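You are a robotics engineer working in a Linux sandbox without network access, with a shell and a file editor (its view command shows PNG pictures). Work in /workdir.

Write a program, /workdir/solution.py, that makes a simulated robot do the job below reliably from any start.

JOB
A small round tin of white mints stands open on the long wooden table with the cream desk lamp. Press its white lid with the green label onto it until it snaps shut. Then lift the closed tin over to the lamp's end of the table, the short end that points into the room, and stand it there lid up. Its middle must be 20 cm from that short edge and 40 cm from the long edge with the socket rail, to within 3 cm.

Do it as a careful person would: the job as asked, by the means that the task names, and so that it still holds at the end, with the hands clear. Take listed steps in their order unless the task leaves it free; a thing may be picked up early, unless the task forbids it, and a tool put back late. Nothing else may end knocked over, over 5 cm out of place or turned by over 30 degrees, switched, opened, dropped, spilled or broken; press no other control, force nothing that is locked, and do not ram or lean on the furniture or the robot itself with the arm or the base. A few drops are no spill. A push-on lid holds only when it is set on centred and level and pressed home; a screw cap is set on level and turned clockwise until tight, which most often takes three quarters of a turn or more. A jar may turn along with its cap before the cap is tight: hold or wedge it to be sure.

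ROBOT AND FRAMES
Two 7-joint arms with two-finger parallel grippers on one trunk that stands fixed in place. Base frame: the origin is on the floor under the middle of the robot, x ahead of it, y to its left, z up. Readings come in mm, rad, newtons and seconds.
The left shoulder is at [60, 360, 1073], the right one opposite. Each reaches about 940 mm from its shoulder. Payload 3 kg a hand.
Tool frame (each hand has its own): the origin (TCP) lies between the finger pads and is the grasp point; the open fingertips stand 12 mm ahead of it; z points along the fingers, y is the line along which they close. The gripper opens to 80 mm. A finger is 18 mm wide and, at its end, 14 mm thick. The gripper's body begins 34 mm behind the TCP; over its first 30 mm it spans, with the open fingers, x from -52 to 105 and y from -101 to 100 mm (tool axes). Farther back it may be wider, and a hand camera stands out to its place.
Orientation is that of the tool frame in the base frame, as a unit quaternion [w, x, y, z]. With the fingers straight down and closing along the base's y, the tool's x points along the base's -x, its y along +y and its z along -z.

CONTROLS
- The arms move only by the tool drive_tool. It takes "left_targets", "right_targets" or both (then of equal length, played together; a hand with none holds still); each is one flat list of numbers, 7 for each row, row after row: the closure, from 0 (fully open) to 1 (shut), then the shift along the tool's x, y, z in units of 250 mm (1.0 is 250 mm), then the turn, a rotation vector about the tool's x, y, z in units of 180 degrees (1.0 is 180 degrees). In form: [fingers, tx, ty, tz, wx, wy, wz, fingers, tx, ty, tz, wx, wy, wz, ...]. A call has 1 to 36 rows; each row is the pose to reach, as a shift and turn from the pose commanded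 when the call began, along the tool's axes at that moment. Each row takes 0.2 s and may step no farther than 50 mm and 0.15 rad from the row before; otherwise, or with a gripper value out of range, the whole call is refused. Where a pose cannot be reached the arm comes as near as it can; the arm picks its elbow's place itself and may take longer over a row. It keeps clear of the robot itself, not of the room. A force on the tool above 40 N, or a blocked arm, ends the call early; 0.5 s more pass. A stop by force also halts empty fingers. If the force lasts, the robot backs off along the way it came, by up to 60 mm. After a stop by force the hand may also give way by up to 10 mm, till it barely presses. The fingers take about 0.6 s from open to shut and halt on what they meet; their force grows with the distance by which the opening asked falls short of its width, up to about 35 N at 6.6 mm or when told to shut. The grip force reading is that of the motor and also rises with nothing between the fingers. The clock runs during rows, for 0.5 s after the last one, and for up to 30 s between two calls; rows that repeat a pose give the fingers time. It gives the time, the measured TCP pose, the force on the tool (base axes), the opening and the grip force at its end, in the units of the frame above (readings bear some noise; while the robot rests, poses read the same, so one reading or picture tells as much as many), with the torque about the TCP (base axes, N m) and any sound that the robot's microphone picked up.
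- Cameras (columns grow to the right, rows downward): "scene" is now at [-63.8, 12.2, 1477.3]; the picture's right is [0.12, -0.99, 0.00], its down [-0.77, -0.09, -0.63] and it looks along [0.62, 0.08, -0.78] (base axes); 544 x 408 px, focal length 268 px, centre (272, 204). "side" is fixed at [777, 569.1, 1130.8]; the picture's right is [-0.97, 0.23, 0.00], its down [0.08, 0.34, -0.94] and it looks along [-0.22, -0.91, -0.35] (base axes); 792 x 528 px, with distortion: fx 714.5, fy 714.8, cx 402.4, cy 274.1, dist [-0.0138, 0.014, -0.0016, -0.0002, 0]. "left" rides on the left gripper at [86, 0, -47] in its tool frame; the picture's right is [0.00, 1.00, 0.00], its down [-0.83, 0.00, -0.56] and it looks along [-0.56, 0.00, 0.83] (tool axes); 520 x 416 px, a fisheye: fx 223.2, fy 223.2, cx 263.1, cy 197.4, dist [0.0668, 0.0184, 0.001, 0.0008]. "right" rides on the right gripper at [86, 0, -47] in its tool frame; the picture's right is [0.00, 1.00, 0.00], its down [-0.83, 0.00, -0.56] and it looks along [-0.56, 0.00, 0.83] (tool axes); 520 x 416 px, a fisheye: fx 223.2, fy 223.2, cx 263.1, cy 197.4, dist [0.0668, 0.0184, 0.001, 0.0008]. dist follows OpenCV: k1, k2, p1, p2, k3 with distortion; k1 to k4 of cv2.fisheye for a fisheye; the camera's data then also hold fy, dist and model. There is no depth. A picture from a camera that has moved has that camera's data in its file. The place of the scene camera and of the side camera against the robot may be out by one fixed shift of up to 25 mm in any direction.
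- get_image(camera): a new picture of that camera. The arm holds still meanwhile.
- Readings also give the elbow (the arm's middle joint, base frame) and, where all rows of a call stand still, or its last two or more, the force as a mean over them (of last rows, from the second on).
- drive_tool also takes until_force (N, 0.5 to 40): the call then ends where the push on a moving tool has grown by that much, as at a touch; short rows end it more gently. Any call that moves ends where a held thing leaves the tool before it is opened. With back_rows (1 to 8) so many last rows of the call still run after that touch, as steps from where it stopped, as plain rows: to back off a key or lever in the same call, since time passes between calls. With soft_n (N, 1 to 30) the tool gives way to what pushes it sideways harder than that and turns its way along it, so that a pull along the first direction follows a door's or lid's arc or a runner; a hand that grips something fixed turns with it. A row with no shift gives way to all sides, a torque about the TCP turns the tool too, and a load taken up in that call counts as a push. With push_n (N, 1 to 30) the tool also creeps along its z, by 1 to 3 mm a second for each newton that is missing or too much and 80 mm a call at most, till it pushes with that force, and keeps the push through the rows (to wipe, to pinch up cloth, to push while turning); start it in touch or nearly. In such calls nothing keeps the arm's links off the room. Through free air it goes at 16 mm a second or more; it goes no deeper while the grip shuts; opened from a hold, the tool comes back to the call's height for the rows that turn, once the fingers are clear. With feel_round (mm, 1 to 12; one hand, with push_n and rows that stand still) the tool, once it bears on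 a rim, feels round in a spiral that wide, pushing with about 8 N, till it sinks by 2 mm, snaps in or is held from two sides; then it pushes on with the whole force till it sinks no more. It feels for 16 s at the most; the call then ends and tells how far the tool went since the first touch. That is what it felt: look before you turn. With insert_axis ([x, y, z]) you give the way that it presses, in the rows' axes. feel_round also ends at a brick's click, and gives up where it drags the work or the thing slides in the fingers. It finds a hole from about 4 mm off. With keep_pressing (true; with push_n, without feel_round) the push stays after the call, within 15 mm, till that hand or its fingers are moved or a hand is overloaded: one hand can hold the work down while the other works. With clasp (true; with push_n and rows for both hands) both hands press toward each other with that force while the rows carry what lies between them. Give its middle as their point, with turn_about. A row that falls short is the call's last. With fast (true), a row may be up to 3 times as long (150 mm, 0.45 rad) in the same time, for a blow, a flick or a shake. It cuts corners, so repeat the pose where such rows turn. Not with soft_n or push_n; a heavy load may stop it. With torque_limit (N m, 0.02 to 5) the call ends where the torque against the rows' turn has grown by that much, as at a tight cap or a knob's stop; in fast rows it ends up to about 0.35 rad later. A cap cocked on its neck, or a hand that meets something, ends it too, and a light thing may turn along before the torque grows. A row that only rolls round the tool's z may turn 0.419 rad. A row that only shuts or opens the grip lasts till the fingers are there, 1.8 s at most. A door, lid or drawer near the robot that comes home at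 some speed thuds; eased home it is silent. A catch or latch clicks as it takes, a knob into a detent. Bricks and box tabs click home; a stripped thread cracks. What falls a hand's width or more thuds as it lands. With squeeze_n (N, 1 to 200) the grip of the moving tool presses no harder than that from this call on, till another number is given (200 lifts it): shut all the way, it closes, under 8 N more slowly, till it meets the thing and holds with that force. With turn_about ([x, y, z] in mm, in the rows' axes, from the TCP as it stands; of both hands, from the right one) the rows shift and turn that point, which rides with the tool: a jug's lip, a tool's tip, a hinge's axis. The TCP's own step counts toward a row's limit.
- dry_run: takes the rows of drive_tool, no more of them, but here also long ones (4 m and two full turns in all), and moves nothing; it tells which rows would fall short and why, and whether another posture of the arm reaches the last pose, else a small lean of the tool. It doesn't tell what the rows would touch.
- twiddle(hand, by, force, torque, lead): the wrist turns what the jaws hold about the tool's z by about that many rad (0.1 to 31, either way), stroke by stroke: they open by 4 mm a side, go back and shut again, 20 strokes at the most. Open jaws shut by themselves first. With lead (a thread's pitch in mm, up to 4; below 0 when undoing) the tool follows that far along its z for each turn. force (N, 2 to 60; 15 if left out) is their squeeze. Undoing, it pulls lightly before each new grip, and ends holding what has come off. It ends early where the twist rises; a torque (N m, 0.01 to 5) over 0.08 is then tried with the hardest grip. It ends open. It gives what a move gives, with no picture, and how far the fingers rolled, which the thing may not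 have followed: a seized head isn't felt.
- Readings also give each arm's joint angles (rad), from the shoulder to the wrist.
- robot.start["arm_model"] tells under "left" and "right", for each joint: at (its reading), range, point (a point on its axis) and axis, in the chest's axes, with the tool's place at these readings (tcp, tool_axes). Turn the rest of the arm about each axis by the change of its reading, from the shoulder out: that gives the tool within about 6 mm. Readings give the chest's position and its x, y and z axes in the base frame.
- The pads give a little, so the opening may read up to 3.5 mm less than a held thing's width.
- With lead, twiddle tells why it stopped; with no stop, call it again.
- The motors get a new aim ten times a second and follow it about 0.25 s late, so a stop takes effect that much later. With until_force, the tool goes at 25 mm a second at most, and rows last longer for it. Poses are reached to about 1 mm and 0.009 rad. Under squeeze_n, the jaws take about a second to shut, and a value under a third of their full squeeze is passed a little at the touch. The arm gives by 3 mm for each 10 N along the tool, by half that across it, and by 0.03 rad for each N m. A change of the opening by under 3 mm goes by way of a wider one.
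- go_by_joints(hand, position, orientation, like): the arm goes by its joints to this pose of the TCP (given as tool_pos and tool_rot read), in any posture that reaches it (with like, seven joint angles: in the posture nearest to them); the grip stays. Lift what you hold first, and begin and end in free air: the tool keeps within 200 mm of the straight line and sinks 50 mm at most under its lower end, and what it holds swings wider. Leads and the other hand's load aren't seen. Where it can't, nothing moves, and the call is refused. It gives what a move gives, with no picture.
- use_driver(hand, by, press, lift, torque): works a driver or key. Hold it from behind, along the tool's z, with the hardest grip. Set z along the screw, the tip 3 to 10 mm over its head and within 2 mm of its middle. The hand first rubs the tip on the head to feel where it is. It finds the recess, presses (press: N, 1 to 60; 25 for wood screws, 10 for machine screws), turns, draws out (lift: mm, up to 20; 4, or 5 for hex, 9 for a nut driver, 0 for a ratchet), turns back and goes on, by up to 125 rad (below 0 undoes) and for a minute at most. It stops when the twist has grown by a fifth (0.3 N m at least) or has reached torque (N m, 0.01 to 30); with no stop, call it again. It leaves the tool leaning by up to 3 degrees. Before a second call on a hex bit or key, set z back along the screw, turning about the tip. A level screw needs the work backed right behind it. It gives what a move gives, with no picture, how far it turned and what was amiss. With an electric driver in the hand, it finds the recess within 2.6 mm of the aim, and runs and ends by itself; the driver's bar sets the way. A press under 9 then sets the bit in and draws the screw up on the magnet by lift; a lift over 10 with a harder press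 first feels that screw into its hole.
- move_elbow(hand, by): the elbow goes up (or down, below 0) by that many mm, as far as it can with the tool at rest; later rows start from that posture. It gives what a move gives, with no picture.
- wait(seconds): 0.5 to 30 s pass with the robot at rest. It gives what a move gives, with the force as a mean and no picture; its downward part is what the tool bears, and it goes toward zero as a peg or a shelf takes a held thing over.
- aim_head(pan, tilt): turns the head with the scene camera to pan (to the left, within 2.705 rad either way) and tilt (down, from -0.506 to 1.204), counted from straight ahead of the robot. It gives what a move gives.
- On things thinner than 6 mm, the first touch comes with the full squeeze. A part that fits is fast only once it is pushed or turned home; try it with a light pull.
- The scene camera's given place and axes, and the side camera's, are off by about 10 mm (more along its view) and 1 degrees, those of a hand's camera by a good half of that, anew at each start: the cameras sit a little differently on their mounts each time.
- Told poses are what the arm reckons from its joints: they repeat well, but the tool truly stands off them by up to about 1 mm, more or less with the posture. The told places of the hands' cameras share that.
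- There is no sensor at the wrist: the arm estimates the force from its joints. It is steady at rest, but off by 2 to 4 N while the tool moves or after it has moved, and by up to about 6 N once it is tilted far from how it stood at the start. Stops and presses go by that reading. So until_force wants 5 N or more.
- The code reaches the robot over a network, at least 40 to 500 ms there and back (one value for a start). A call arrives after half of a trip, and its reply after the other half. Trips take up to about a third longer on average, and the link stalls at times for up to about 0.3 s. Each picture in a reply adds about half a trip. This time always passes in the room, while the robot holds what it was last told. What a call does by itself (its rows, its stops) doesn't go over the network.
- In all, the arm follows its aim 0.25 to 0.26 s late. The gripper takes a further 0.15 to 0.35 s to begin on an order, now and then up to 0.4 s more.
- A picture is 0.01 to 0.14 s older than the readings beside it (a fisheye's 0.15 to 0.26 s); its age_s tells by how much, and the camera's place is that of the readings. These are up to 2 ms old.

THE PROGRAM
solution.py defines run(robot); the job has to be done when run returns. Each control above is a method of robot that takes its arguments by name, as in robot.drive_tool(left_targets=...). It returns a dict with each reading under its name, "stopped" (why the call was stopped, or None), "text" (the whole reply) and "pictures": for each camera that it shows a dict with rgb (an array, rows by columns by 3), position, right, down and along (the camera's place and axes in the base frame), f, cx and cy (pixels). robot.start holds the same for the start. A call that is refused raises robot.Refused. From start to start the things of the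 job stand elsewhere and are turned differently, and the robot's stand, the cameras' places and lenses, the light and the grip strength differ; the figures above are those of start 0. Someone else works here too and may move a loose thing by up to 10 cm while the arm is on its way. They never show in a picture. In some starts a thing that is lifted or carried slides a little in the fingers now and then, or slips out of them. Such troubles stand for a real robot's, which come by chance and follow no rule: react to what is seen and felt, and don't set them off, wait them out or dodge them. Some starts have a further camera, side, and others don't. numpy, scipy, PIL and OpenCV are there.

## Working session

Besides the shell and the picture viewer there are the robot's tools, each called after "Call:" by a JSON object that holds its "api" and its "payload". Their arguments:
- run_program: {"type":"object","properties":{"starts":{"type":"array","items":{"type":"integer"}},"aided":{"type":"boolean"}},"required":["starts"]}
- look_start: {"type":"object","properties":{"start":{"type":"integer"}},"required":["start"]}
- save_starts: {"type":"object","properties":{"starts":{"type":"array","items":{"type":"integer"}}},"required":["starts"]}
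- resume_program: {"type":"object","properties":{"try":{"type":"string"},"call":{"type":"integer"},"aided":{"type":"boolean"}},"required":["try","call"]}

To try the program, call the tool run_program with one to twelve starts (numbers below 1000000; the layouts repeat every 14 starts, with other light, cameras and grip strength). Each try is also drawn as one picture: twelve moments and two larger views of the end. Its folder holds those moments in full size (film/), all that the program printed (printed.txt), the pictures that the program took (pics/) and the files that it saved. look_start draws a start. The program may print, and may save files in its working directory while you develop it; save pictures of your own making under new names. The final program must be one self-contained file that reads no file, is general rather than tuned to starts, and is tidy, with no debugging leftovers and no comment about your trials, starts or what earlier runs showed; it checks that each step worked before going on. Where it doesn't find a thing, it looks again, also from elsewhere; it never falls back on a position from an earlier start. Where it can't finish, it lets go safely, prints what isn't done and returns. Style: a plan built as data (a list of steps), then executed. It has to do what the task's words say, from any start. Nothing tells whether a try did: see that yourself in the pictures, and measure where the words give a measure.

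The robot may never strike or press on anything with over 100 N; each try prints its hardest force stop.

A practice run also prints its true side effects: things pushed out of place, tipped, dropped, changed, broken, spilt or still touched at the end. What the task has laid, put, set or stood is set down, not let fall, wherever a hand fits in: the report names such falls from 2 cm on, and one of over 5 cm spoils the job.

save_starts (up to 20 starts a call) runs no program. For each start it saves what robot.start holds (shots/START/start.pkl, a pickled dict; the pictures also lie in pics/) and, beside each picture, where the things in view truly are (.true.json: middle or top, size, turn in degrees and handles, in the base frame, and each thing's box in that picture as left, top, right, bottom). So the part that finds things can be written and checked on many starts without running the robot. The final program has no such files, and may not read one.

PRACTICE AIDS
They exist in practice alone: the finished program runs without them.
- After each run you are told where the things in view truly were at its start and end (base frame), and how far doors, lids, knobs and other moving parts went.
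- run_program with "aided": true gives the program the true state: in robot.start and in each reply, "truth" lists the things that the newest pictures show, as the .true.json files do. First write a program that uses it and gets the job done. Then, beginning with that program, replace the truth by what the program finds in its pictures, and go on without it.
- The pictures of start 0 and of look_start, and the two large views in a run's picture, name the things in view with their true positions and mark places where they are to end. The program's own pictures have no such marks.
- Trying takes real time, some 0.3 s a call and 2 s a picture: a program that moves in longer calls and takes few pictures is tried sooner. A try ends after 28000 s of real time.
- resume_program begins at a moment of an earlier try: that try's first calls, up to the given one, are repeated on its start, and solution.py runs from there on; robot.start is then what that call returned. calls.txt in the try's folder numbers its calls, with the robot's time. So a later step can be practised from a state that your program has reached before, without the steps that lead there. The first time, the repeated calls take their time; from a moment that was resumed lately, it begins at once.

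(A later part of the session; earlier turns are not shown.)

Call:
{"api": "run_program", "payload": {"starts": [30,31,32,33,34,35,36,38,39,41], "aided": true}}

```text
start 30: the program ran to its end; ended at 195 s after 129 calls; force stops 0; side effects: none; picture: runs/010_start30/film.png
truly, at the start (base frame, mm): mint tin middle [576.0, 37.0, 760.0], turned 21.0 degrees; work wing top [1082.0, -233.0, 750.0], turned -135.0 degrees; mint middle [569.0, 53.0, 757.0], turned 21.0 degrees; mint middle [591.0, 43.0, 757.0], turned 21.0 degrees; desk lamp middle [870.0, 262.0, 946.0], turned -45.0 degrees; mint tin lid middle [778.0, -283.0, 753.0], turned -135.0 degrees; mint middle [560.0, 30.0, 757.0], turned 21.0 degrees; mint middle [583.0, 22.0, 757.0], turned 21.0 degrees; lamp switch middle [873.0, 265.0, 774.0], turned to -12.0 degrees (shut -12.0, open 12.0); session card middle [863.0, 85.0, 751.0], turned -43.0 degrees
truly, at the end (base frame, mm): mint tin middle [726.0, 125.0, 760.0], turned 64.0 degrees; work wing top [1082.0, -233.0, 750.0], turned -135.0 degrees; mint middle [711.0, 132.0, 757.0], turned 64.0 degrees; mint tin lid middle [726.0, 125.0, 769.0], turned 56.0 degrees; desk lamp middle [870.0, 262.0, 946.0], turned -45.0 degrees; mint middle [720.0, 109.0, 757.0], turned 64.0 degrees
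truly, parts that move: lamp switch turns from -12 (shut) to 12 (open) degrees: -12 at the start, -12 to -12 on the way, -12 at the end; disc player play key slides from 0 (shut) to 2 (open) mm: -0 at the start, -0 to -0 on the way, -0 at the end; disc player next key slides from 0 (shut) to 2 (open) mm: -0 at the start, -0 to -0 on the way, -0 at the end; disc player stop key slides from 0 (shut) to 2 (open) mm: -0 at the start, -0 to -0 on the way, -0 at the end; disc player lid turns from 0 (shut) to 100 (open) degrees: -0 at the start, -0 to -0 on the way, -0 at the end
layout 2 fault ('lid_moved', (70, -70))
find the table
calibrate the left camera
measure where the tin is to stand
  the tin is to stand at [728. 125.]
calibrate the right camera
find the tin and its lid
press the lid onto the tin till it snaps
  setback: the thing slipped out of the fingers
press the lid onto the tin till it snaps
stand the closed tin at the lamp's end
take the hands clear
done: the closed tin stands 1 mm from its place
true goal [728. 121.]
time 194.8 pics 32

start 31: the program ran to its end; ended at 211 s after 150 calls; force stops 0; side effects: none; picture: runs/010_start31/film.png
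truly, at the start (base frame, mm): mint tin middle [670.0, -83.0, 760.0], turned -59.0 degrees; work wing top [1153.0, -163.0, 750.0], turned -135.0 degrees; mint middle [657.0, -93.0, 757.0], turned -59.0 degrees; mint middle [679.0, -98.0, 757.0], turned -59.0 degrees; mint middle [661.0, -69.0, 757.0], turned -59.0 degrees; mint middle [685.0, -74.0, 757.0], turned -59.0 degrees; mint tin lid middle [849.0, -212.0, 753.0], turned -135.0 degrees
truly, at the end (base frame, mm): mint tin middle [798.0, 195.0, 760.0], turned 33.0 degrees; work wing top [1153.0, -163.0, 750.0], turned -135.0 degrees; mint middle [788.0, 209.0, 757.0], turned 35.0 degrees; mint tin lid middle [798.0, 195.0, 769.0], turned -66.0 degrees; mint middle [784.0, 185.0, 757.0], turned 34.0 degrees
truly, parts that move: lamp switch turns from -12 (shut) to 12 (open) degrees: -12 at the start, -12 to -12 on the way, -12 at the end; disc player play key slides from 0 (shut) to 2 (open) mm: -0 at the start, -0 to -0 on the way, -0 at the end; disc player next key slides from 0 (shut) to 2 (open) mm: -0 at the start, -0 to -0 on the way, -0 at the end; disc player stop key slides from 0 (shut) to 2 (open) mm: -0 at the start, -0 to -0 on the way, -0 at the end; disc player lid turns from 0 (shut) to 100 (open) degrees: -0 at the start, -0 to -0 on the way, -0 at the end
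layout 3 fault ('tin_moved', (-95, 20))
find the table
calibrate the left camera
measure where the tin is to stand
  the tin is to stand at [798. 195.]
calibrate the right camera
find the tin and its lid
press the lid onto the tin till it snaps
  setback: the tin is not where it was
  setback: the thing slipped out of the fingers
press the lid onto the tin till it snaps
stand the closed tin at the lamp's end
  setback: the thing slipped out of the fingers
stand the closed tin at the lamp's end
take the hands clear
done: the closed tin stands 1 mm from its place
true goal [799. 191.]
time 210.7 pics 37

start 32: the program ran to its end; ended at 247 s after 144 calls; force stops 0; side effects: none; picture: runs/010_start32/film.png
truly, at the start (base frame, mm): mint tin middle [568.0, 6.0, 760.0], turned -39.0 degrees; work wing top [1082.0, -162.0, 750.0], turned -135.0 degrees; mint tin lid middle [778.0, -212.0, 753.0], turned -135.0 degrees; mint middle [558.0, -8.0, 757.0], turned -39.0 degrees; mint middle [581.0, -4.0, 757.0], turned -39.0 degrees; mint middle [554.0, 16.0, 757.0], turned -39.0 degrees; mint middle [578.0, 20.0, 757.0], turned -39.0 degrees; desk lamp middle [870.0, 333.0, 946.0], turned -45.0 degrees
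truly, at the end (base frame, mm): mint tin middle [728.0, 194.0, 760.0], turned 1.0 degrees; work wing top [1082.0, -162.0, 750.0], turned -135.0 degrees; mint middle [711.0, 192.0, 757.0], turned 2.0 degrees; mint tin lid middle [728.0, 194.0, 769.0], turned -41.0 degrees; mint middle [730.0, 177.0, 757.0], turned 2.0 degrees; desk lamp middle [870.0, 333.0, 946.0], turned -45.0 degrees
truly, parts that move: lamp switch turns from -12 (shut) to 12 (open) degrees: -12 at the start, -12 to -12 on the way, -12 at the end; disc player play key slides from 0 (shut) to 2 (open) mm: -0 at the start, -0 to -0 on the way, -0 at the end; disc player next key slides from 0 (shut) to 2 (open) mm: -0 at the start, -0 to -0 on the way, -0 at the end; disc player stop key slides from 0 (shut) to 2 (open) mm: -0 at the start, -0 to -0 on the way, -0 at the end; disc player lid turns from 0 (shut) to 100 (open) degrees: -0 at the start, -0 to -0 on the way, -0 at the end
layout 4 fault ('tin_slip', 0.5)
find the table
calibrate the left camera
measure where the tin is to stand
  the tin is to stand at [727. 194.]
calibrate the right camera
find the tin and its lid
press the lid onto the tin till it snaps
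stand the closed tin at the lamp's end
  setback: the thing slipped out of the fingers
stand the closed tin at the lamp's end
  setback: the thing slipped out of the fingers
stand the closed tin at the lamp's end
take the hands clear
done: the closed tin stands 1 mm from its place
true goal [728. 192.]
time 247.2 pics 35

start 33: the program ran to its end; ended at 181 s after 127 calls; force stops 0; side effects: none; picture: runs/010_start33/film.png
truly, at the start (base frame, mm): mint tin middle [575.0, 29.0, 760.0], turned 160.0 degrees; work wing top [1153.0, -162.0, 750.0], turned -135.0 degrees; mint middle [559.0, 35.0, 757.0], turned 160.0 degrees; mint middle [579.0, 46.0, 757.0], turned 160.0 degrees; mint middle [569.0, 13.0, 757.0], turned 160.0 degrees; mint middle [591.0, 24.0, 757.0], turned 160.0 degrees; mint tin lid middle [849.0, -212.0, 753.0], turned -135.0 degrees
truly, at the end (base frame, mm): mint tin middle [798.0, 195.0, 760.0], turned 180.0 degrees; work wing top [1153.0, -162.0, 750.0], turned -135.0 degrees; mint middle [782.0, 196.0, 757.0], turned 180.0 degrees; mint middle [797.0, 213.0, 757.0], turned 180.0 degrees; mint tin lid middle [798.0, 195.0, 769.0], turned -141.0 degrees
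truly, parts that move: lamp switch turns from -12 (shut) to 12 (open) degrees: -12 at the start, -12 to -12 on the way, -12 at the end; disc player play key slides from 0 (shut) to 2 (open) mm: -0 at the start, -0 to -0 on the way, -0 at the end; disc player next key slides from 0 (shut) to 2 (open) mm: -0 at the start, -0 to -0 on the way, -0 at the end; disc player stop key slides from 0 (shut) to 2 (open) mm: -0 at the start, -0 to -0 on the way, -0 at the end; disc player lid turns from 0 (shut) to 100 (open) degrees: -0 at the start, -0 to -0 on the way, -0 at the end
layout 5 fault ('drop_near_tin', (14, 0), 0)
find the table
calibrate the left camera
measure where the tin is to stand
  the tin is to stand at [797. 195.]
calibrate the right camera
find the tin and its lid
press the lid onto the tin till it snaps
  setback: the thing slipped out of the fingers
press the lid onto the tin till it snaps
stand the closed tin at the lamp's end
take the hands clear
done: the closed tin stands 1 mm from its place
true goal [799. 192.]
time 180.9 pics 32

start 34: the program ran to its end; ended at 198 s after 114 calls; force stops 0; side effects: none; picture: runs/010_start34/film.png
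truly, at the start (base frame, mm): mint tin middle [553.0, -138.0, 760.0], turned -37.0 degrees; work wing top [1117.0, -198.0, 750.0], turned -135.0 degrees; mint middle [544.0, -153.0, 757.0], turned -37.0 degrees; mint middle [567.0, -149.0, 757.0], turned -37.0 degrees; mint middle [539.0, -129.0, 757.0], turned -37.0 degrees; mint middle [563.0, -125.0, 757.0], turned -37.0 degrees; desk lamp middle [905.0, 297.0, 946.0], turned -45.0 degrees; mint tin lid middle [813.0, -247.0, 753.0], turned -135.0 degrees; session card middle [898.0, 120.0, 751.0], turned -43.0 degrees; lamp switch middle [908.0, 300.0, 774.0], turned to -12.0 degrees (shut -12.0, open 12.0)
truly, at the end (base frame, mm): mint tin middle [762.0, 159.0, 760.0], turned -38.0 degrees; work wing top [1117.0, -198.0, 750.0], turned -135.0 degrees; mint middle [749.0, 170.0, 757.0], turned -38.0 degrees; mint tin lid middle [762.0, 159.0, 769.0], turned -120.0 degrees; mint middle [753.0, 146.0, 757.0], turned -38.0 degrees
truly, parts that move: lamp switch turns from -12 (shut) to 12 (open) degrees: -12 at the start, -12 to -12 on the way, -12 at the end; disc player play key slides from 0 (shut) to 2 (open) mm: -0 at the start, -0 to -0 on the way, -0 at the end; disc player next key slides from 0 (shut) to 2 (open) mm: -0 at the start, -0 to -0 on the way, -0 at the end; disc player stop key slides from 0 (shut) to 2 (open) mm: -0 at the start, -0 to -0 on the way, -0 at the end; disc player lid turns from 0 (shut) to 100 (open) degrees: -0 at the start, -0 to -0 on the way, -0 at the end
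layout 6 fault ('askew', 10)
find the table
calibrate the left camera
measure where the tin is to stand
  the tin is to stand at [761. 158.]
calibrate the right camera
find the tin and its lid
press the lid onto the tin till it snaps
stand the closed tin at the lamp's end
take the hands clear
done: the closed tin stands 0 mm from its place
true goal [763. 156.]
time 197.8 pics 30

start 35: the program ran to its end; ended at 240 s after 154 calls; force stops 0; side effects: none; picture: runs/010_start35/film.png
truly, at the start (base frame, mm): mint tin middle [585.0, -43.0, 760.0], turned -58.0 degrees; work wing top [1117.0, -198.0, 750.0], turned -135.0 degrees; mint middle [575.0, -29.0, 757.0], turned -58.0 degrees; mint middle [599.0, -34.0, 757.0], turned -58.0 degrees; mint middle [571.0, -53.0, 757.0], turned -58.0 degrees; mint middle [594.0, -58.0, 757.0], turned -58.0 degrees; desk lamp middle [905.0, 297.0, 946.0], turned -45.0 degrees; session card middle [898.0, 120.0, 751.0], turned -43.0 degrees; lamp switch middle [908.0, 300.0, 774.0], turned to -12.0 degrees (shut -12.0, open 12.0); mint tin lid middle [813.0, -247.0, 753.0], turned -135.0 degrees
truly, at the end (base frame, mm): mint tin middle [762.0, 157.0, 760.0], turned -65.0 degrees; work wing top [1117.0, -198.0, 750.0], turned -135.0 degrees; mint middle [754.0, 172.0, 757.0], turned -65.0 degrees; mint tin lid middle [762.0, 157.0, 769.0], turned -101.0 degrees; mint middle [747.0, 148.0, 757.0], turned -65.0 degrees
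truly, parts that move: lamp switch turns from -12 (shut) to 12 (open) degrees: -12 at the start, -12 to -12 on the way, -12 at the end; disc player play key slides from 0 (shut) to 2 (open) mm: -0 at the start, -0 to -0 on the way, -0 at the end; disc player next key slides from 0 (shut) to 2 (open) mm: -0 at the start, -0 to -0 on the way, -0 at the end; disc player stop key slides from 0 (shut) to 2 (open) mm: -0 at the start, -0 to -0 on the way, -0 at the end; disc player lid turns from 0 (shut) to 100 (open) degrees: -0 at the start, -0 to -0 on the way, -0 at the end
layout 7 fault ('deaf',)
find the table
calibrate the left camera
measure where the tin is to stand
  the tin is to stand at [763. 158.]
calibrate the right camera
find the tin and its lid
press the lid onto the tin till it snaps
  setback: the lid was not heard to snap shut
  setback: the thing did not come to rest on the table
  setback: the thing did not come to rest on the table
press the lid onto the tin till it snaps
  setback: the tin came up with the lid
stand the closed tin at the lamp's end
take the hands clear
done: the closed tin stands 1 mm from its place
true goal [763. 156.]
time 240.0 pics 37

start 36: the program ran to its end; ended at 187 s after 124 calls; force stops 0; side effects: none; picture: runs/010_start36/film.png
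truly, at the start (base frame, mm): mint tin middle [595.0, -49.0, 760.0], turned 67.0 degrees; work wing top [1117.0, -198.0, 750.0], turned -135.0 degrees; mint middle [579.0, -43.0, 757.0], turned 67.0 degrees; mint middle [601.0, -33.0, 757.0], turned 67.0 degrees; mint middle [611.0, -54.0, 757.0], turned 67.0 degrees; mint middle [589.0, -65.0, 757.0], turned 67.0 degrees; mint tin lid middle [813.0, -247.0, 753.0], turned -135.0 degrees
truly, at the end (base frame, mm): mint tin middle [762.0, 161.0, 760.0], turned 89.0 degrees; work wing top [1117.0, -198.0, 750.0], turned -135.0 degrees; mint middle [745.0, 160.0, 757.0], turned 89.0 degrees; mint middle [762.0, 177.0, 757.0], turned 89.0 degrees; mint tin lid middle [762.0, 161.0, 769.0], turned -82.0 degrees
truly, parts that move: lamp switch turns from -12 (shut) to 12 (open) degrees: -12 at the start, -12 to -12 on the way, -12 at the end; disc player play key slides from 0 (shut) to 2 (open) mm: -0 at the start, -0 to -0 on the way, -0 at the end; disc player next key slides from 0 (shut) to 2 (open) mm: -0 at the start, -0 to -0 on the way, -0 at the end; disc player stop key slides from 0 (shut) to 2 (open) mm: -0 at the start, -0 to -0 on the way, -0 at the end; disc player lid turns from 0 (shut) to 100 (open) degrees: -0 at the start, -0 to -0 on the way, -0 at the end
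layout 8 fault ('drop_near_tin', (0, 48), 0)
find the table
calibrate the left camera
measure where the tin is to stand
  the tin is to stand at [761. 162.]
calibrate the right camera
find the tin and its lid
press the lid onto the tin till it snaps
  setback: the thing slipped out of the fingers
press the lid onto the tin till it snaps
stand the closed tin at the lamp's end
take the hands clear
done: the closed tin stands 1 mm from its place
true goal [763. 156.]
time 187.3 pics 31

start 38: the program ran to its end; ended at 167 s after 108 calls; force stops 0; side effects: none; picture: runs/010_start38/film.png
truly, at the start (base frame, mm): mint tin middle [745.0, -49.0, 760.0], turned 156.0 degrees; work wing top [1082.0, -162.0, 750.0], turned -135.0 degrees; mint tin lid middle [778.0, -212.0, 753.0], turned -135.0 degrees; desk lamp middle [870.0, 333.0, 946.0], turned -45.0 degrees; mint middle [738.0, -64.0, 757.0], turned 156.0 degrees; mint middle [729.0, -42.0, 757.0], turned 156.0 degrees; mint middle [760.0, -55.0, 757.0], turned 156.0 degrees; mint middle [750.0, -33.0, 757.0], turned 156.0 degrees; session card middle [863.0, 156.0, 751.0], turned -43.0 degrees; lamp switch middle [873.0, 336.0, 774.0], turned to -12.0 degrees (shut -12.0, open 12.0)
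truly, at the end (base frame, mm): mint tin middle [725.0, 193.0, 760.0], turned 173.0 degrees; work wing top [1082.0, -162.0, 750.0], turned -135.0 degrees; mint middle [708.0, 196.0, 757.0], turned 173.0 degrees; mint tin lid middle [725.0, 193.0, 769.0], turned -76.0 degrees; mint middle [726.0, 211.0, 757.0], turned 173.0 degrees; desk lamp middle [870.0, 333.0, 946.0], turned -45.0 degrees
truly, parts that move: lamp switch turns from -12 (shut) to 12 (open) degrees: -12 at the start, -12 to -12 on the way, -12 at the end; disc player play key slides from 0 (shut) to 2 (open) mm: -0 at the start, -0 to -0 on the way, -0 at the end; disc player next key slides from 0 (shut) to 2 (open) mm: -0 at the start, -0 to -0 on the way, -0 at the end; disc player stop key slides from 0 (shut) to 2 (open) mm: -0 at the start, -0 to -0 on the way, -0 at the end; disc player lid turns from 0 (shut) to 100 (open) degrees: -0 at the start, -0 to -0 on the way, -0 at the end
layout 10 fault ('closed_moved', (-70, 70))
find the table
calibrate the left camera
measure where the tin is to stand
  the tin is to stand at [724. 193.]
calibrate the right camera
find the tin and its lid
press the lid onto the tin till it snaps
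stand the closed tin at the lamp's end
take the hands clear
done: the closed tin stands 1 mm from its place
true goal [728. 192.]
time 167.1 pics 28

start 39: the program ran to its end; ended at 176 s after 106 calls; force stops 0; side effects: none; picture: runs/010_start39/film.png
truly, at the start (base frame, mm): mint tin middle [661.0, -43.0, 760.0], turned 42.0 degrees; work wing top [1117.0, -269.0, 750.0], turned -135.0 degrees; mint tin lid middle [813.0, -318.0, 753.0], turned -135.0 degrees; mint middle [649.0, -55.0, 757.0], turned 42.0 degrees; mint middle [674.0, -55.0, 757.0], turned 42.0 degrees; desk lamp middle [905.0, 226.0, 946.0], turned -45.0 degrees; mint middle [649.0, -31.0, 757.0], turned 42.0 degrees; mint middle [674.0, -32.0, 757.0], turned 42.0 degrees; lamp switch middle [908.0, 230.0, 774.0], turned to -12.0 degrees (shut -12.0, open 12.0); session card middle [898.0, 49.0, 751.0], turned -43.0 degrees; disc tray middle [969.0, -141.0, 755.0], turned -36.0 degrees; music disc middle [969.0, -141.0, 757.0], turned -36.0 degrees
truly, at the end (base frame, mm): mint tin middle [761.0, 89.0, 760.0], turned 34.0 degrees; work wing top [1117.0, -269.0, 750.0], turned -135.0 degrees
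truly, parts that move: lamp switch turns from -12 (shut) to 12 (open) degrees: -12 at the start, -12 to -12 on the way, -12 at the end; disc player play key slides from 0 (shut) to 2 (open) mm: -0 at the start, -0 to -0 on the way, -0 at the end; disc player next key slides from 0 (shut) to 2 (open) mm: -0 at the start, -0 to -0 on the way, -0 at the end; disc player stop key slides from 0 (shut) to 2 (open) mm: -0 at the start, -0 to -0 on the way, -0 at the end; disc player lid turns from 0 (shut) to 100 (open) degrees: -0 at the start, -0 to -0 on the way, -0 at the end
layout 11 fault ('tin_moved', (90, 40))
find the table
calibrate the left camera
measure where the tin is to stand
  the tin is to stand at [762.  89.]
calibrate the right camera
find the tin and its lid
press the lid onto the tin till it snaps
stand the closed tin at the lamp's end
take the hands clear
done: the closed tin stands 1 mm from its place
true goal [763.  85.]
time 176.2 pics 28

start 41: the program ran to its end; ended at 188 s after 115 calls; force stops 0; side effects: none; picture: runs/010_start41/film.png
truly, at the start (base frame, mm): mint tin middle [655.0, 40.0, 760.0], turned 120.0 degrees; work wing top [1117.0, -198.0, 750.0], turned -135.0 degrees; mint middle [641.0, 32.0, 757.0], turned 119.0 degrees; mint middle [665.0, 26.0, 757.0], turned 119.0 degrees; mint middle [647.0, 55.0, 757.0], turned 119.0 degrees; mint middle [669.0, 50.0, 757.0], turned 119.0 degrees; mint tin lid middle [813.0, -247.0, 753.0], turned -135.0 degrees
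truly, at the end (base frame, mm): mint tin middle [764.0, 160.0, 760.0], turned 124.0 degrees; work wing top [1117.0, -198.0, 750.0], turned -135.0 degrees; mint middle [755.0, 174.0, 757.0], turned 124.0 degrees; mint tin lid middle [764.0, 160.0, 769.0], turned -94.0 degrees; mint middle [751.0, 150.0, 757.0], turned 124.0 degrees; mint middle [778.0, 171.0, 757.0], turned 124.0 degrees
truly, parts that move: lamp switch turns from -12 (shut) to 12 (open) degrees: -12 at the start, -12 to -12 on the way, -12 at the end; disc player play key slides from 0 (shut) to 2 (open) mm: -0 at the start, -0 to -0 on the way, -0 at the end; disc player next key slides from 0 (shut) to 2 (open) mm: -0 at the start, -0 to -0 on the way, -0 at the end; disc player stop key slides from 0 (shut) to 2 (open) mm: -0 at the start, -0 to -0 on the way, -0 at the end
layout 13 fault ('off_centre', (3.5, 2))
find the table
calibrate the left camera
measure where the tin is to stand
  the tin is to stand at [765. 159.]
calibrate the right camera
find the tin and its lid
press the lid onto the tin till it snaps
stand the closed tin at the lamp's end
take the hands clear
done: the closed tin stands 0 mm from its place
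true goal [763. 156.]
time 187.4 pics 31
```

```bash
cd /workdir/runs; for s in 35 31; do echo == $s; awk '/press the lid/{f=1} f' 010_start$s/debug.txt | cut -c1-200 | sed 's/until_force/uf/; s/np.float64//g' | head -120; done
```

```text
== 35
  74.2 ## press the lid onto the tin till it snaps
  77.5 r 11 g 0.0 {} [811.2, -246.8, 880.6] F [-1.3, 0.4, 0.5] o 80.1  
  78.8 r 3 g 0.0 {} [811.5, -246.8, 829.6] F [-0.5, -0.3, 1.2] o 80.1  
  79.9    pic 14 (0.3s) lid ([812.0, -246.8, 757.9], 0.0) ([813.0, -247.0, 753.0], [750.0, 757.0], 0) | tin None ([585.0, -43.0, 760.0], [750.0, 769.0], 0)
  81.7 r 3 g 0.0 {} [811.7, -247.2, 781.4] F [-1.1, 1.4, 1.2] o 80.1  
  82.9    pic 15 (0.2s) lid ([812.2, -246.7, 757.9], 0.2) ([813.0, -247.0, 753.0], [750.0, 757.0], 0) | tin None ([585.0, -43.0, 760.0], [750.0, 769.0], 0)
  84.5 r 2 g 0.0 {} [812.7, -247.1, 775.5] F [-0.6, 0.8, 1.7] o 80.1  
  86.4 r 6 g 0.0 {'uf': 6.0} [812.6, -247.1, 766.6] F [-0.3, 0.7, 0.6] o 80.1  
  89.9 r 17 g 0.0 {'uf': 6.0} [812.6, -246.7, 762.4] F [-1.9, 0.2, 1.4] o 80.1 stopped in row 14 (right hand): the force on the tool changed by as much as was asked; the commanded pose now li
  91.0 r 2 g 0.0 {} [812.7, -246.7, 763.0] F [-1.5, 0.4, 0.6] o 80.1  
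  92.9 r 4 g 1.0 {} [812.7, -246.7, 763.0] F [-1.7, 0.2, 0.6] o 73.5  
  94.2 r 3 g 1.0 {} [812.6, -246.8, 797.0] F [-0.7, 0.5, -0.7] o 73.5  
  95.3    pic 16 (0.2s) lid ([812.0, -246.4, 791.4], 0.1) ([813.0, -247.0, 787.0], [784.0, 791.0], 0) | tin None ([585.0, -43.0, 760.0], [750.0, 769.0], 0)
 100.3 r 19 g 1.0 {} [583.6, -42.7, 800.8] F [-1.0, 0.9, 0.3] o 73.5  
 101.5    pic 17 (0.1s) lid ([583.4, -41.7, 795.8], 0.1) ([585.0, -43.0, 791.0], [788.0, 795.0], 0) | tin [583.8, -42.5, 750.9] ([585.0, -43.0, 760.0], [750.0, 769.0], 0)
 101.5 ##   .miss [ 0.4 -0.8 -9.4] tilted 0.1
 102.9 r 2 g 1.0 {} [584.7, -44.0, 791.8] F [-1.3, 0.4, 0.4] o 73.5  
 104.1    pic 18 (0.1s) lid ([584.2, -43.1, 786.5], 0.0) ([585.0, -44.0, 782.0], [779.0, 786.0], 0) | tin [583.8, -42.9, 750.9] ([585.0, -43.0, 760.0], [750.0, 769.0], 0)
 104.1 ##   .miss [-0.4  0.3 -0.1] tilted 0.0
 107.9 r 21 g 1.0 {'uf': 6.0} [584.9, -43.6, 779.7] F [-0.8, 0.9, 2.0] o 73.5 stopped in row 14 (right hand): the force on the tool changed by as much as was asked; the commanded pose now lie
 109.1    pic 19 (0.1s) lid ([584.3, -42.4, 774.8], 0.0) ([586.0, -43.0, 770.0], [767.0, 774.0], 0) | tin [584.6, -42.6, 750.9] ([586.0, -44.0, 760.0], [750.0, 770.0], 0)
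 109.1 ##   .seated [-0.3  0.2 23.8] tilted 0.0
 112.5 r 20 g 1.0 {'uf': 20.0} [585.5, -43.1, 775.5] F [0.4, 1.3, 2.0] o 73.0 stopped in row 12 (right hand): the force on the tool changed by as much as was asked; the commanded pose now lie
 113.5 r 2 g 1.0 {} [585.0, -44.3, 779.2] F [-0.5, 1.4, -0.6] o 73.0  
 116.9 r 20 g 1.0 {'uf': 28.0} [585.9, -42.8, 775.5] F [-0.9, 0.2, 3.3] o 73.0 stopped in row 14 (right hand): the force on the tool changed by as much as was asked; the commanded pose now li
 118.0 r 2 g 1.0 {} [584.5, -43.9, 778.3] F [0.1, 0.1, -0.1] o 73.0  
 121.8 r 20 g 1.0 {'uf': 35.0} [587.1, -42.3, 775.4] F [-1.1, 0.5, 5.2] o 73.0 stopped in row 15 (right hand): the force on the tool changed by as much as was asked; the commanded pose now li
 122.8 r 2 g 1.0 {} [587.0, -42.3, 778.4] F [-0.3, 1.2, 0.2] o 73.0  
 124.1 r 3 g 1.0 {} [586.7, -42.3, 804.9] F [-1.1, 0.5, -0.2] o 73.0  
 125.3    pic 20 (0.2s) lid ([585.7, -41.5, 802.6], 0.3) ([587.0, -42.0, 798.0], [795.0, 802.0], 0) | tin None ([587.0, -42.0, 789.0], [779.0, 799.0], 0)
 125.3 ##   setback: the lid was not heard to snap shut
 126.8 r 2 g 1.0 {} [587.0, -41.8, 797.1] F [-1.0, 0.2, -0.2] o 73.0  
 129.4 r 9 g 1.0 {} [693.0, -121.6, 798.3] F [0.4, 0.6, 0.4] o 73.0  
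 130.6    pic 21 (0.1s) lid ([692.0, -121.0, 795.9], 0.5) ([693.0, -122.0, 792.0], [788.0, 796.0], 0) | tin None ([693.0, -122.0, 782.0], [772.0, 792.0], 0)
 132.1 r 2 g 1.0 {} [691.3, -122.6, 798.4] F [0.4, -0.2, -0.3] o 73.0  
 134.9 r 11 g 1.0 {'uf': 6.0} [691.7, -122.6, 775.6] F [-0.2, 1.1, 1.1] o 73.0 stopped in row 10 (right hand): the force on the tool changed by as much as was asked; the commanded pose now li
 134.9 ##   setback: the thing did not come to rest on the table
 136.2 r 3 g 1.0 {} [691.4, -122.2, 798.4] F [-0.6, 1.4, 0.7] o 73.0  
 140.0 r 16 g 1.0 {} [645.7, 131.4, 798.6] F [-0.2, -0.1, 1.6] o 73.0  
 141.2    pic 22 (0.2s) lid ([644.9, 131.5, 796.2], 0.1) ([646.0, 131.0, 792.0], [788.0, 796.0], 0) | tin None ([646.0, 131.0, 783.0], [773.0, 793.0], 0)
 142.7 r 2 g 1.0 {} [642.9, 129.8, 799.0] F [-0.4, 0.0, 1.2] o 73.0  
 145.6 r 11 g 1.0 {'uf': 6.0} [643.4, 130.4, 775.5] F [-0.7, -0.7, 1.4] o 73.0 stopped in row 11 (right hand): the force on the tool changed by as much as was asked; the commanded pose now li
 145.6 ##   setback: the thing did not come to rest on the table
 147.2 r 36 g 1.0 {'uf': 6.0} [644.2, 130.7, 775.6] F [0.1, -0.6, 1.6] o 73.0 stopped in row 4 (right hand): the force on the tool changed by as much as was asked; the commanded pose now lies
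 148.9 r 4 g 0.0 {} [643.0, 130.0, 775.6] F [0.2, -0.6, 0.5] o 80.1  
 150.2 r 3 g 0.0 {} [643.1, 129.5, 830.4] F [-0.2, 0.0, 0.5] o 80.1  
 151.4    pic 23 (0.2s) lid ([641.4, 130.5, 773.7], 0.1) ([643.0, 130.0, 769.0], [766.0, 773.0], 0) | tin None ([643.0, 130.0, 760.0], [750.0, 769.0], 0)
 153.4 r 4 g 0.0 {} [642.4, 129.7, 830.4] F [-0.5, -0.3, 0.4] o 80.1  
 154.7 r 3 g 0.0 {} [642.5, 129.3, 880.8] F [0.2, 1.0, 0.1] o 80.1  
 155.8    pic 24 (0.3s) lid ([641.0, 130.3, 774.0], 0.0) ([643.0, 130.0, 769.0], [766.0, 773.0], 0) | tin None ([643.0, 130.0, 760.0], [750.0, 769.0], 0)
 155.8 ## press the lid onto the tin till it snaps
 161.0 r 20 g 0.0 {} [470.4, -389.2, 995.5] F [0.7, -0.9, 0.5] o 80.1  
 164.3 l 13 g 0.0 {} [641.8, 130.6, 881.3] F [0.1, 2.3, -1.2] o 80.1  
 165.6 l 3 g 0.0 {} [642.0, 130.5, 845.4] F [0.7, 2.5, 1.8] o 80.1  
 166.8    pic 25 (0.3s) lid ([643.5, 129.8, 774.7], 0.2) ([643.0, 130.0, 769.0], [766.0, 773.0], 0) | tin None ([643.0, 130.0, 760.0], [750.0, 769.0], 0)
 168.6 l 3 g 0.0 {} [644.7, 130.8, 799.2] F [1.4, 1.7, 0.7] o 80.1  
 169.7    pic 26 (0.2s) lid ([643.7, 129.8, 774.5], 0.0) ([643.0, 130.0, 769.0], [766.0, 773.0], 0) | tin None ([643.0, 130.0, 760.0], [750.0, 769.0], 0)
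 171.3 l 2 g 0.0 {} [643.4, 129.5, 792.3] F [4.0, 0.8, 2.2] o 80.1  
 173.9 l 10 g 0.0 {'uf': 6.0} [643.4, 129.5, 778.5] F [0.8, 1.1, 0.8] o 80.1  
 175.8 l 4 g 1.0 {} [643.4, 129.6, 778.6] F [0.7, 1.3, 0.8] o 74.1  
 177.1 l 3 g 1.0 {} [643.3, 130.0, 812.9] F [0.7, 1.7, -1.5] o 74.1  
 178.3    pic 27 (0.2s) lid ([643.6, 130.2, 808.7], 0.1) ([643.0, 130.0, 803.0], [800.0, 807.0], 0) | tin None ([643.0, 130.0, 794.0], [784.0, 804.0], 0)
 178.3 ##   setback: the tin came up with the lid
 182.0 l 13 g 1.0 {} [691.4, 35.3, 816.3] F [1.0, 1.6, -1.7] o 74.1  
 183.2    pic 28 (0.2s) lid ([691.4, 36.3, 812.5], 0.2) ([690.0, 36.0, 807.0], [803.0, 811.0], 0) | tin None ([690.0, 36.0, 798.0], [788.0, 808.0], 0)
 184.7 l 2 g 1.0 {} [689.6, 33.1, 816.8] F [-0.1, 0.9, -1.9] o 74.1  
 187.6 l 11 g 1.0 {'uf': 6.0} [689.4, 33.3, 785.5] F [1.5, 1.8, 1.6] o 74.1  
 190.9 l 36 g 1.0 {'uf': 6.0} [690.2, 32.2, 778.7] F [0.7, 0.5, 2.2] o 74.1 stopped in row 13 (left hand): the force on the tool changed by as much as was asked; the commanded pose now lies o
 192.8 l 4 g 0.0 {} [689.5, 32.6, 778.7] F [2.2, 0.6, 1.3] o 80.1  
 194.1 l 3 g 0.0 {} [689.4, 33.1, 833.3] F [0.4, 0.9, -0.3] o 80.1  
 195.3    pic 29 (0.3s) lid ([689.7, 33.5, 774.5], 0.2) ([688.0, 34.0, 769.0], [766.0, 773.0], 0) | tin None ([688.0, 34.0, 760.0], [750.0, 769.0], 0)
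 197.3 l 4 g 0.0 {} [689.5, 33.0, 833.3] F [0.4, 0.8, -0.5] o 80.1  
 198.5 l 3 g 0.0 {} [689.7, 32.7, 881.3] F [1.2, 2.0, 0.7] o 80.1  
 199.7    pic 30 (0.3s) lid ([689.3, 33.6, 774.7], 0.1) ([688.0, 34.0, 769.0], [766.0, 773.0], 0) | tin None ([688.0, 34.0, 760.0], [750.0, 769.0], 0)
 199.7 ## stand the closed tin at the lamp's end
 201.5 l 3 g 0.0 {} [690.8, 35.0, 846.5] F [-0.6, 2.4, 0.4] o 80.1  
 202.7    pic 31 (0.2s) lid ([689.5, 33.5, 774.7], 0.1) ([688.0, 34.0, 769.0], [766.0, 773.0], 0) | tin None ([688.0, 34.0, 760.0], [750.0, 769.0], 0)
 204.5 l 3 g 0.0 {} [690.3, 34.1, 798.3] F [0.9, 1.5, 1.2] o 80.1  
 205.7    pic 32 (0.2s) lid ([689.5, 33.5, 774.3], 0.1) ([688.0, 34.0, 769.0], [766.0, 773.0], 0) | tin None ([688.0, 34.0, 760.0], [750.0, 769.0], 0)
 207.2 l 2 g 0.0 {} [690.3, 33.1, 792.8] F [0.9, 2.8, 1.8] o 80.1  
 210.5 l 13 g 0.0 {'uf': 6.0} [690.5, 33.5, 773.1] F [1.3, 2.8, -2.1] o 80.1  
 212.4 l 4 g 1.0 {} [690.4, 33.6, 772.8] F [1.0, 2.3, -1.6] o 74.6  
 213.7 l 3 g 1.0 {} [689.9, 33.5, 807.5] F [-0.5, 3.2, -1.6] o 74.6  
 214.8    pic 33 (0.2s) lid ([689.8, 34.6, 808.6], 0.1) ([689.0, 35.0, 803.0], [800.0, 807.0], 0) | tin None ([689.0, 35.0, 794.0], [784.0, 804.0], 0)
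 217.9 l 10 g 1.0 {} [764.4, 158.6, 810.7] F [-0.2, -0.3, 0.5] o 74.6  
 219.1    pic 34 (0.2s) lid ([763.9, 158.5, 812.4], 0.1) ([763.0, 158.0, 807.0], [803.0, 811.0], 0) | tin None ([763.0, 158.0, 798.0], [788.0, 808.0], 0)
 220.7 l 2 g 1.0 {} [763.2, 157.2, 810.9] F [3.1, 0.8, 0.7] o 74.6  
 223.6 l 11 g 1.0 {'uf': 6.0} [763.4, 157.0, 779.6] F [1.0, 1.6, 1.1] o 74.6  
 227.0 l 36 g 1.0 {'uf': 6.0} [763.8, 157.0, 772.9] F [0.8, 3.1, 1.2] o 74.6 stopped in row 14 (left hand): the force on the tool changed by as much as was asked; the commanded pose now lies 
 228.7 l 4 g 0.0 {} [763.8, 157.0, 772.9] F [0.6, 2.7, 1.2] o 80.1  
 229.9 l 3 g 0.0 {} [763.2, 157.5, 827.6] F [-0.5, 3.0, -1.8] o 80.1  
 231.1    pic 35 (0.3s) lid ([763.3, 157.1, 774.7], 0.1) ([762.0, 157.0, 769.0], [766.0, 773.0], 0) | tin None ([762.0, 157.0, 760.0], [750.0, 769.0], 0)
 231.1 ## take the hands clear
 232.9 l 3 g 0.0 {} [763.2, 157.5, 881.4] F [0.9, 2.9, -0.2] o 80.1  
 235.0 l 7 g 0.0 {} [714.8, 172.3, 881.4] F [2.2, 2.2, -0.3] o 80.1  
 236.2    pic 36 (0.2s) lid ([763.2, 157.0, 774.8], 0.2) ([762.0, 157.0, 769.0], [766.0, 773.0], 0) | tin None ([762.0, 157.0, 760.0], [750.0, 769.0], 0)
 240.0 l 13 g 0.0 {} [470.0, 390.5, 999.0] F [1.4, -1.0, -0.3] o 80.1  
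 240.0 ## done: the closed tin stands 1 mm from its place
 240.0 ## true goal [763. 156.]
 240.0 ## time 240.0 pics 37
== 31
  68.0 ## press the lid onto the tin till it snaps
  71.0 r 11 g 0.0 {} [850.0, -211.5, 881.0] F [-3.1, 2.1, 0.1] o 80.1  
  72.1 r 3 g 0.0 {} [850.1, -211.3, 830.1] F [-2.0, 1.4, 0.1] o 80.1  
  73.1    pic 14 (0.3s) lid ([849.3, -210.7, 757.9], 0.1) ([849.0, -212.0, 753.0], [750.0, 757.0], 0) | tin None ([670.0, -83.0, 760.0], [750.0, 769.0], 0)
  74.6 r 3 g 0.0 {} [849.1, -210.6, 782.6] F [-2.0, 1.6, 2.7] o 80.1  
  75.6    pic 15 (0.2s) lid ([849.6, -210.7, 757.9], 0.1) ([849.0, -212.0, 753.0], [750.0, 757.0], 0) | tin None ([670.0, -83.0, 760.0], [750.0, 769.0], 0)
  76.9 r 2 g 0.0 {} [850.2, -211.1, 776.2] F [-3.5, 1.8, 1.1] o 80.1  
  78.6 r 6 g 0.0 {'uf': 6.0} [849.6, -211.0, 769.1] F [-3.0, 1.9, 1.3] o 80.1  
  82.3 r 17 g 0.0 {'uf': 6.0} [849.9, -210.9, 763.3] F [-2.3, 1.0, 1.9] o 80.1 stopped in row 16 (right hand): the force on the tool changed by as much as was asked; the commanded pose now li
  83.2 r 2 g 0.0 {} [850.0, -210.7, 764.8] F [-2.1, 1.4, 1.3] o 80.1  
  85.0 r 4 g 1.0 {} [849.9, -210.7, 763.5] F [-1.7, 0.2, 0.3] o 73.8  
  86.1 r 3 g 1.0 {} [849.8, -210.7, 797.9] F [-1.7, 1.8, -1.2] o 73.8  
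  87.1    pic 16 (0.2s) lid ([849.3, -210.1, 792.0], 0.1) ([848.0, -211.0, 788.0], [784.0, 791.0], 0) | tin None ([670.0, -83.0, 760.0], [750.0, 769.0], 0)
  87.1 !!!! FAULT ('tin_moved', (-95, 20))
  92.3 r 19 g 1.0 {} [576.7, -62.4, 801.7] F [-1.2, 0.8, 0.3] o 71.0  
  93.3    pic 17 (0.2s) lid ([576.1, -62.4, 792.3], 0.9) ([575.0, -64.0, 788.0], [784.0, 792.0], 1) | tin None ([670.0, -83.0, 760.0], [750.0, 769.0], 0)
  93.3 ##   setback: the tin is not where it was
  95.8 r 8 g 1.0 {} [545.9, 46.3, 805.1] F [-1.3, 0.2, 1.3] o 71.0  
  96.8    pic 18 (0.2s) lid ([546.0, 46.2, 796.3], 0.9) ([545.0, 45.0, 792.0], [788.0, 796.0], 1) | tin [670.2, -81.9, 751.3] ([670.0, -83.0, 760.0], [750.0, 769.0], 0)
  98.0 r 2 g 1.0 {} [546.1, 46.0, 805.3] F [-1.1, 0.2, 1.2] o 71.0  
 100.1 r 11 g 1.0 {'uf': 6.0} [546.5, 45.8, 786.6] F [-2.0, -0.1, -0.1] o 0.0 stopped in row 8 (right hand): the held thing left the tool; the commanded pose is now the measured one 
 100.1 ##   setback: the thing slipped out of the fingers
 101.2 r 3 g 1.0 {} [546.4, 45.4, 821.1] F [-3.3, -0.2, -3.2] o 0.0  
 103.2 r 4 g 0.0 {} [546.6, 45.5, 821.7] F [-2.4, 0.8, -2.0] o 80.1  
 104.5 r 4 g 0.0 {} [546.3, 45.6, 881.6] F [-2.6, 0.3, -1.1] o 80.1  
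 105.5    pic 19 (0.2s) lid ([547.3, 46.7, 758.4], 0.0) ([547.0, 45.0, 753.0], [750.0, 757.0], 0) | tin [670.5, -81.8, 751.3] ([670.0, -83.0, 760.0], [750.0, 769.0], 0)
 105.5 ## press the lid onto the tin till it snaps
 107.0 r 3 g 0.0 {} [546.7, 46.9, 830.8] F [-1.7, 1.1, 0.6] o 80.1  
 108.1    pic 20 (0.1s) lid ([547.6, 46.6, 758.3], 0.2) ([547.0, 45.0, 753.0], [750.0, 757.0], 0) | tin [670.7, -82.0, 751.3] ([670.0, -83.0, 760.0], [750.0, 769.0], 0)
 109.4 r 3 g 0.0 {} [547.4, 47.1, 782.4] F [-2.8, 1.7, 0.5] o 80.1  
 110.5    pic 21 (0.1s) lid ([547.8, 46.8, 758.1], 0.1) ([547.0, 45.0, 753.0], [750.0, 757.0], 0) | tin [670.8, -82.3, 751.3] ([670.0, -83.0, 760.0], [750.0, 769.0], 0)
 111.6 r 2 g 0.0 {} [547.9, 46.8, 776.3] F [-1.9, 2.9, 1.2] o 80.1  
 113.3 r 6 g 0.0 {'uf': 6.0} [547.7, 46.5, 767.5] F [-2.5, 2.3, 1.4] o 80.1  
 116.6 r 17 g 0.0 {'uf': 6.0} [547.8, 46.6, 762.6] F [-3.4, 0.3, 1.1] o 80.1 stopped in row 13 (right hand): the force on the tool changed by as much as was asked; the commanded pose now lies
 117.5 r 2 g 0.0 {} [547.8, 46.7, 763.6] F [-3.0, 0.8, -0.6] o 80.1  
 119.3 r 4 g 1.0 {} [547.7, 46.7, 763.5] F [-3.1, 0.5, -1.0] o 72.8  
 120.4 r 3 g 1.0 {} [548.4, 46.8, 797.1] F [-2.5, 1.5, -1.1] o 72.8  
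 121.5    pic 22 (0.1s) lid ([548.1, 46.8, 791.3], 0.1) ([547.0, 45.0, 787.0], [783.0, 790.0], 0) | tin [670.7, -82.1, 751.3] ([670.0, -83.0, 760.0], [750.0, 769.0], 0)
 124.6 r 12 g 1.0 {} [671.0, -82.4, 801.6] F [-1.9, 2.2, 1.5] o 72.8  
 125.6    pic 23 (0.1s) lid ([670.3, -81.4, 796.1], 0.2) ([669.0, -83.0, 792.0], [788.0, 795.0], 0) | tin [670.9, -82.5, 751.3] ([670.0, -83.0, 760.0], [750.0, 769.0], 0)
 125.6 ##   .miss [ 0.7 -1.2 -9.2] tilted 0.2
 126.7 r 2 g 1.0 {} [671.6, -82.9, 792.6] F [-2.1, 1.2, 1.8] o 72.8  
 127.8    pic 24 (0.1s) lid ([670.9, -82.0, 787.0], 0.2) ([670.0, -83.0, 783.0], [779.0, 786.0], 0) | tin [670.9, -82.5, 751.3] ([670.0, -83.0, 760.0], [750.0, 769.0], 0)
 127.8 ##   .miss [-0.  -0.5 -0.2] tilted 0.2
 131.9 r 21 g 1.0 {'uf': 6.0} [671.8, -83.2, 780.2] F [-3.1, 0.8, 3.0] o 72.8 stopped in row 17 (right hand): the force on the tool changed by as much as was asked; the commanded pose now lie
 132.9    pic 25 (0.1s) lid ([671.3, -82.3, 774.6], 0.2) ([670.0, -83.0, 770.0], [767.0, 774.0], 0) | tin [671.1, -82.4, 751.3] ([670.0, -83.0, 760.0], [750.0, 769.0], 0)
 132.9 ##   .seated [ 0.2  0.1 23.3] tilted 0.2
 136.1 r 20 g 1.0 {'uf': 20.0} [672.9, -83.3, 775.8] F [-2.4, 1.2, 1.4] o 72.5 stopped in row 12 (right hand): the force on the tool changed by as much as was asked; the commanded pose now li
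 137.8 r 4 g 0.0 {} [671.4, -83.2, 775.1] F [-1.9, 1.4, -0.3] o 80.1  
 139.0 r 3 g 0.0 {} [671.5, -83.4, 830.3] F [-0.1, 2.3, -1.6] o 80.1  
 140.0    pic 26 (0.3s) lid ([670.9, -81.3, 773.4], 0.1) ([670.0, -83.0, 769.0], [766.0, 773.0], 0) | tin None ([670.0, -83.0, 760.0], [750.0, 769.0], 0)
 140.0 ## stand the closed tin at the lamp's end
 141.5 r 3 g 0.0 {} [671.2, -83.4, 880.5] F [-0.9, 1.9, -1.3] o 80.1  
 144.8 r 14 g 0.0 {} [470.1, -389.6, 1000.0] F [-1.6, 0.8, -1.2] o 80.1  
 149.2 l 19 g 0.0 {} [670.7, -80.3, 881.0] F [0.7, 0.9, 1.6] o 80.1  
 150.3 l 3 g 0.0 {} [671.3, -81.0, 845.3] F [0.4, -0.1, 1.0] o 80.1  
 151.3    pic 27 (0.3s) lid ([670.6, -83.6, 774.2], 0.1) ([670.0, -83.0, 769.0], [766.0, 773.0], 0) | tin None ([670.0, -83.0, 760.0], [750.0, 769.0], 0)
 152.8 l 3 g 0.0 {} [670.9, -82.8, 797.8] F [0.1, 1.6, 1.5] o 80.1  
 153.8    pic 28 (0.2s) lid ([670.5, -83.5, 774.0], 0.1) ([670.0, -83.0, 769.0], [766.0, 773.0], 0) | tin None ([670.0, -83.0, 760.0], [750.0, 769.0], 0)
 155.1 l 2 g 0.0 {} [670.9, -84.0, 792.1] F [0.1, 2.2, 2.0] o 80.1  
 158.2 l 13 g 0.0 {'uf': 6.0} [670.4, -84.0, 773.3] F [0.2, 0.8, 2.2] o 80.1  
 160.0 l 4 g 1.0 {} [670.4, -84.0, 773.3] F [0.2, 0.9, 1.9] o 73.8  
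 161.1 l 3 g 1.0 {} [670.9, -83.6, 806.9] F [0.0, 1.0, -0.7] o 73.8  
 162.1    pic 29 (0.2s) lid ([669.9, -84.4, 807.6], 0.3) ([669.0, -84.0, 803.0], [799.0, 806.0], 0) | tin None ([669.0, -84.0, 793.0], [784.0, 803.0], 0)
 165.0 l 19 g 1.0 {} [730.9, 48.4, 808.7] F [0.1, 1.2, 1.2] o 0.0 stopped in row 11 (left hand): the held thing left the tool; the commanded pose is now the measured one 
 165.0 ##   setback: the thing slipped out of the fingers
 166.9 l 4 g 0.0 {} [730.2, 46.3, 808.9] F [-0.1, 0.7, 1.2] o 79.6  
 168.3 l 4 g 0.0 {} [729.8, 45.9, 881.8] F [-0.3, 0.4, 0.0] o 79.6  
 169.3    pic 30 (0.3s) lid ([695.7, -26.0, 773.9], 0.4) ([695.0, -25.0, 769.0], [766.0, 773.0], 0) | tin None ([695.0, -25.0, 760.0], [750.0, 769.0], 0)
 169.3 ## stand the closed tin at the lamp's end
 172.8 l 13 g 0.0 {} [694.9, -28.5, 880.9] F [1.0, 0.4, 0.9] o 79.6  
 173.9 l 3 g 0.0 {} [694.4, -28.7, 846.2] F [0.9, 1.3, 2.4] o 79.6  
 175.0    pic 31 (0.3s) lid ([695.9, -26.0, 774.1], 0.1) ([695.0, -25.0, 769.0], [766.0, 773.0], 0) | tin None ([695.0, -25.0, 760.0], [750.0, 769.0], 0)
 176.4 l 3 g 0.0 {} [694.9, -28.8, 797.4] F [-0.2, 0.7, 2.8] o 79.6  
 177.5    pic 32 (0.2s) lid ([696.1, -26.3, 773.9], 0.2) ([695.0, -25.0, 769.0], [766.0, 773.0], 0) | tin None ([695.0, -25.0, 760.0], [750.0, 769.0], 0)
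 178.7 l 2 g 0.0 {} [695.3, -25.7, 791.9] F [0.3, 0.4, 1.7] o 79.6  
 181.8 l 13 g 0.0 {'uf': 6.0} [696.0, -25.9, 773.4] F [0.2, 0.7, 1.4] o 79.6  
 183.6 l 4 g 1.0 {} [696.0, -25.9, 773.3] F [0.1, 0.7, 1.4] o 73.8  
 184.7 l 3 g 1.0 {} [695.9, -26.1, 806.6] F [-0.9, 0.3, -0.1] o 73.8  
 185.8    pic 33 (0.2s) lid ([695.7, -26.2, 807.4], 0.3) ([695.0, -25.0, 803.0], [799.0, 806.0], 0) | tin None ([695.0, -25.0, 793.0], [784.0, 803.0], 0)
 190.4 l 19 g 1.0 {} [798.0, 192.6, 811.3] F [-0.4, -0.3, 0.7] o 73.8  
 191.4    pic 34 (0.2s) lid ([797.2, 191.5, 811.9], 0.3) ([797.0, 192.0, 807.0], [804.0, 811.0], 0) | tin None ([797.0, 192.0, 798.0], [788.0, 808.0], 0)
 192.7 l 2 g 1.0 {} [798.8, 196.1, 811.5] F [-0.4, -0.4, 0.6] o 73.8  
 195.4 l 11 g 1.0 {'uf': 6.0} [798.8, 195.9, 780.7] F [-0.5, 0.3, 1.4] o 73.8  
 199.1 l 36 g 1.0 {'uf': 6.0} [799.1, 196.0, 773.1] F [0.3, 0.7, 2.0] o 73.8 stopped in row 16 (left hand): the force on the tool changed by as much as was asked; the commanded pose now lies 
 200.6 l 4 g 0.0 {} [799.1, 195.9, 773.1] F [0.1, 0.8, 1.5] o 80.1  
 201.7 l 3 g 0.0 {} [798.6, 196.6, 828.6] F [0.0, 0.4, -1.2] o 80.1  
 202.8    pic 35 (0.2s) lid ([798.0, 194.5, 774.1], 0.1) ([798.0, 195.0, 769.0], [766.0, 773.0], 0) | tin None ([798.0, 195.0, 760.0], [750.0, 769.0], 0)
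 202.8 ## take the hands clear
 204.2 l 3 g 0.0 {} [798.3, 196.0, 880.9] F [0.0, 0.4, -0.9] o 80.1  
 206.2 l 7 g 0.0 {} [748.7, 203.9, 880.6] F [0.9, 0.7, 0.9] o 80.1  
 207.2    pic 36 (0.2s) lid ([797.9, 194.5, 774.3], 0.5) ([798.0, 195.0, 769.0], [766.0, 773.0], 0) | tin None ([798.0, 195.0, 760.0], [750.0, 769.0], 0)
 210.7 l 13 g 0.0 {} [469.8, 388.4, 999.8] F [1.2, 0.7, 0.3] o 80.1  
 210.7 ## done: the closed tin stands 1 mm from its place
 210.7 ## true goal [799. 191.]
 210.7 ## time 210.7 pics 37
```

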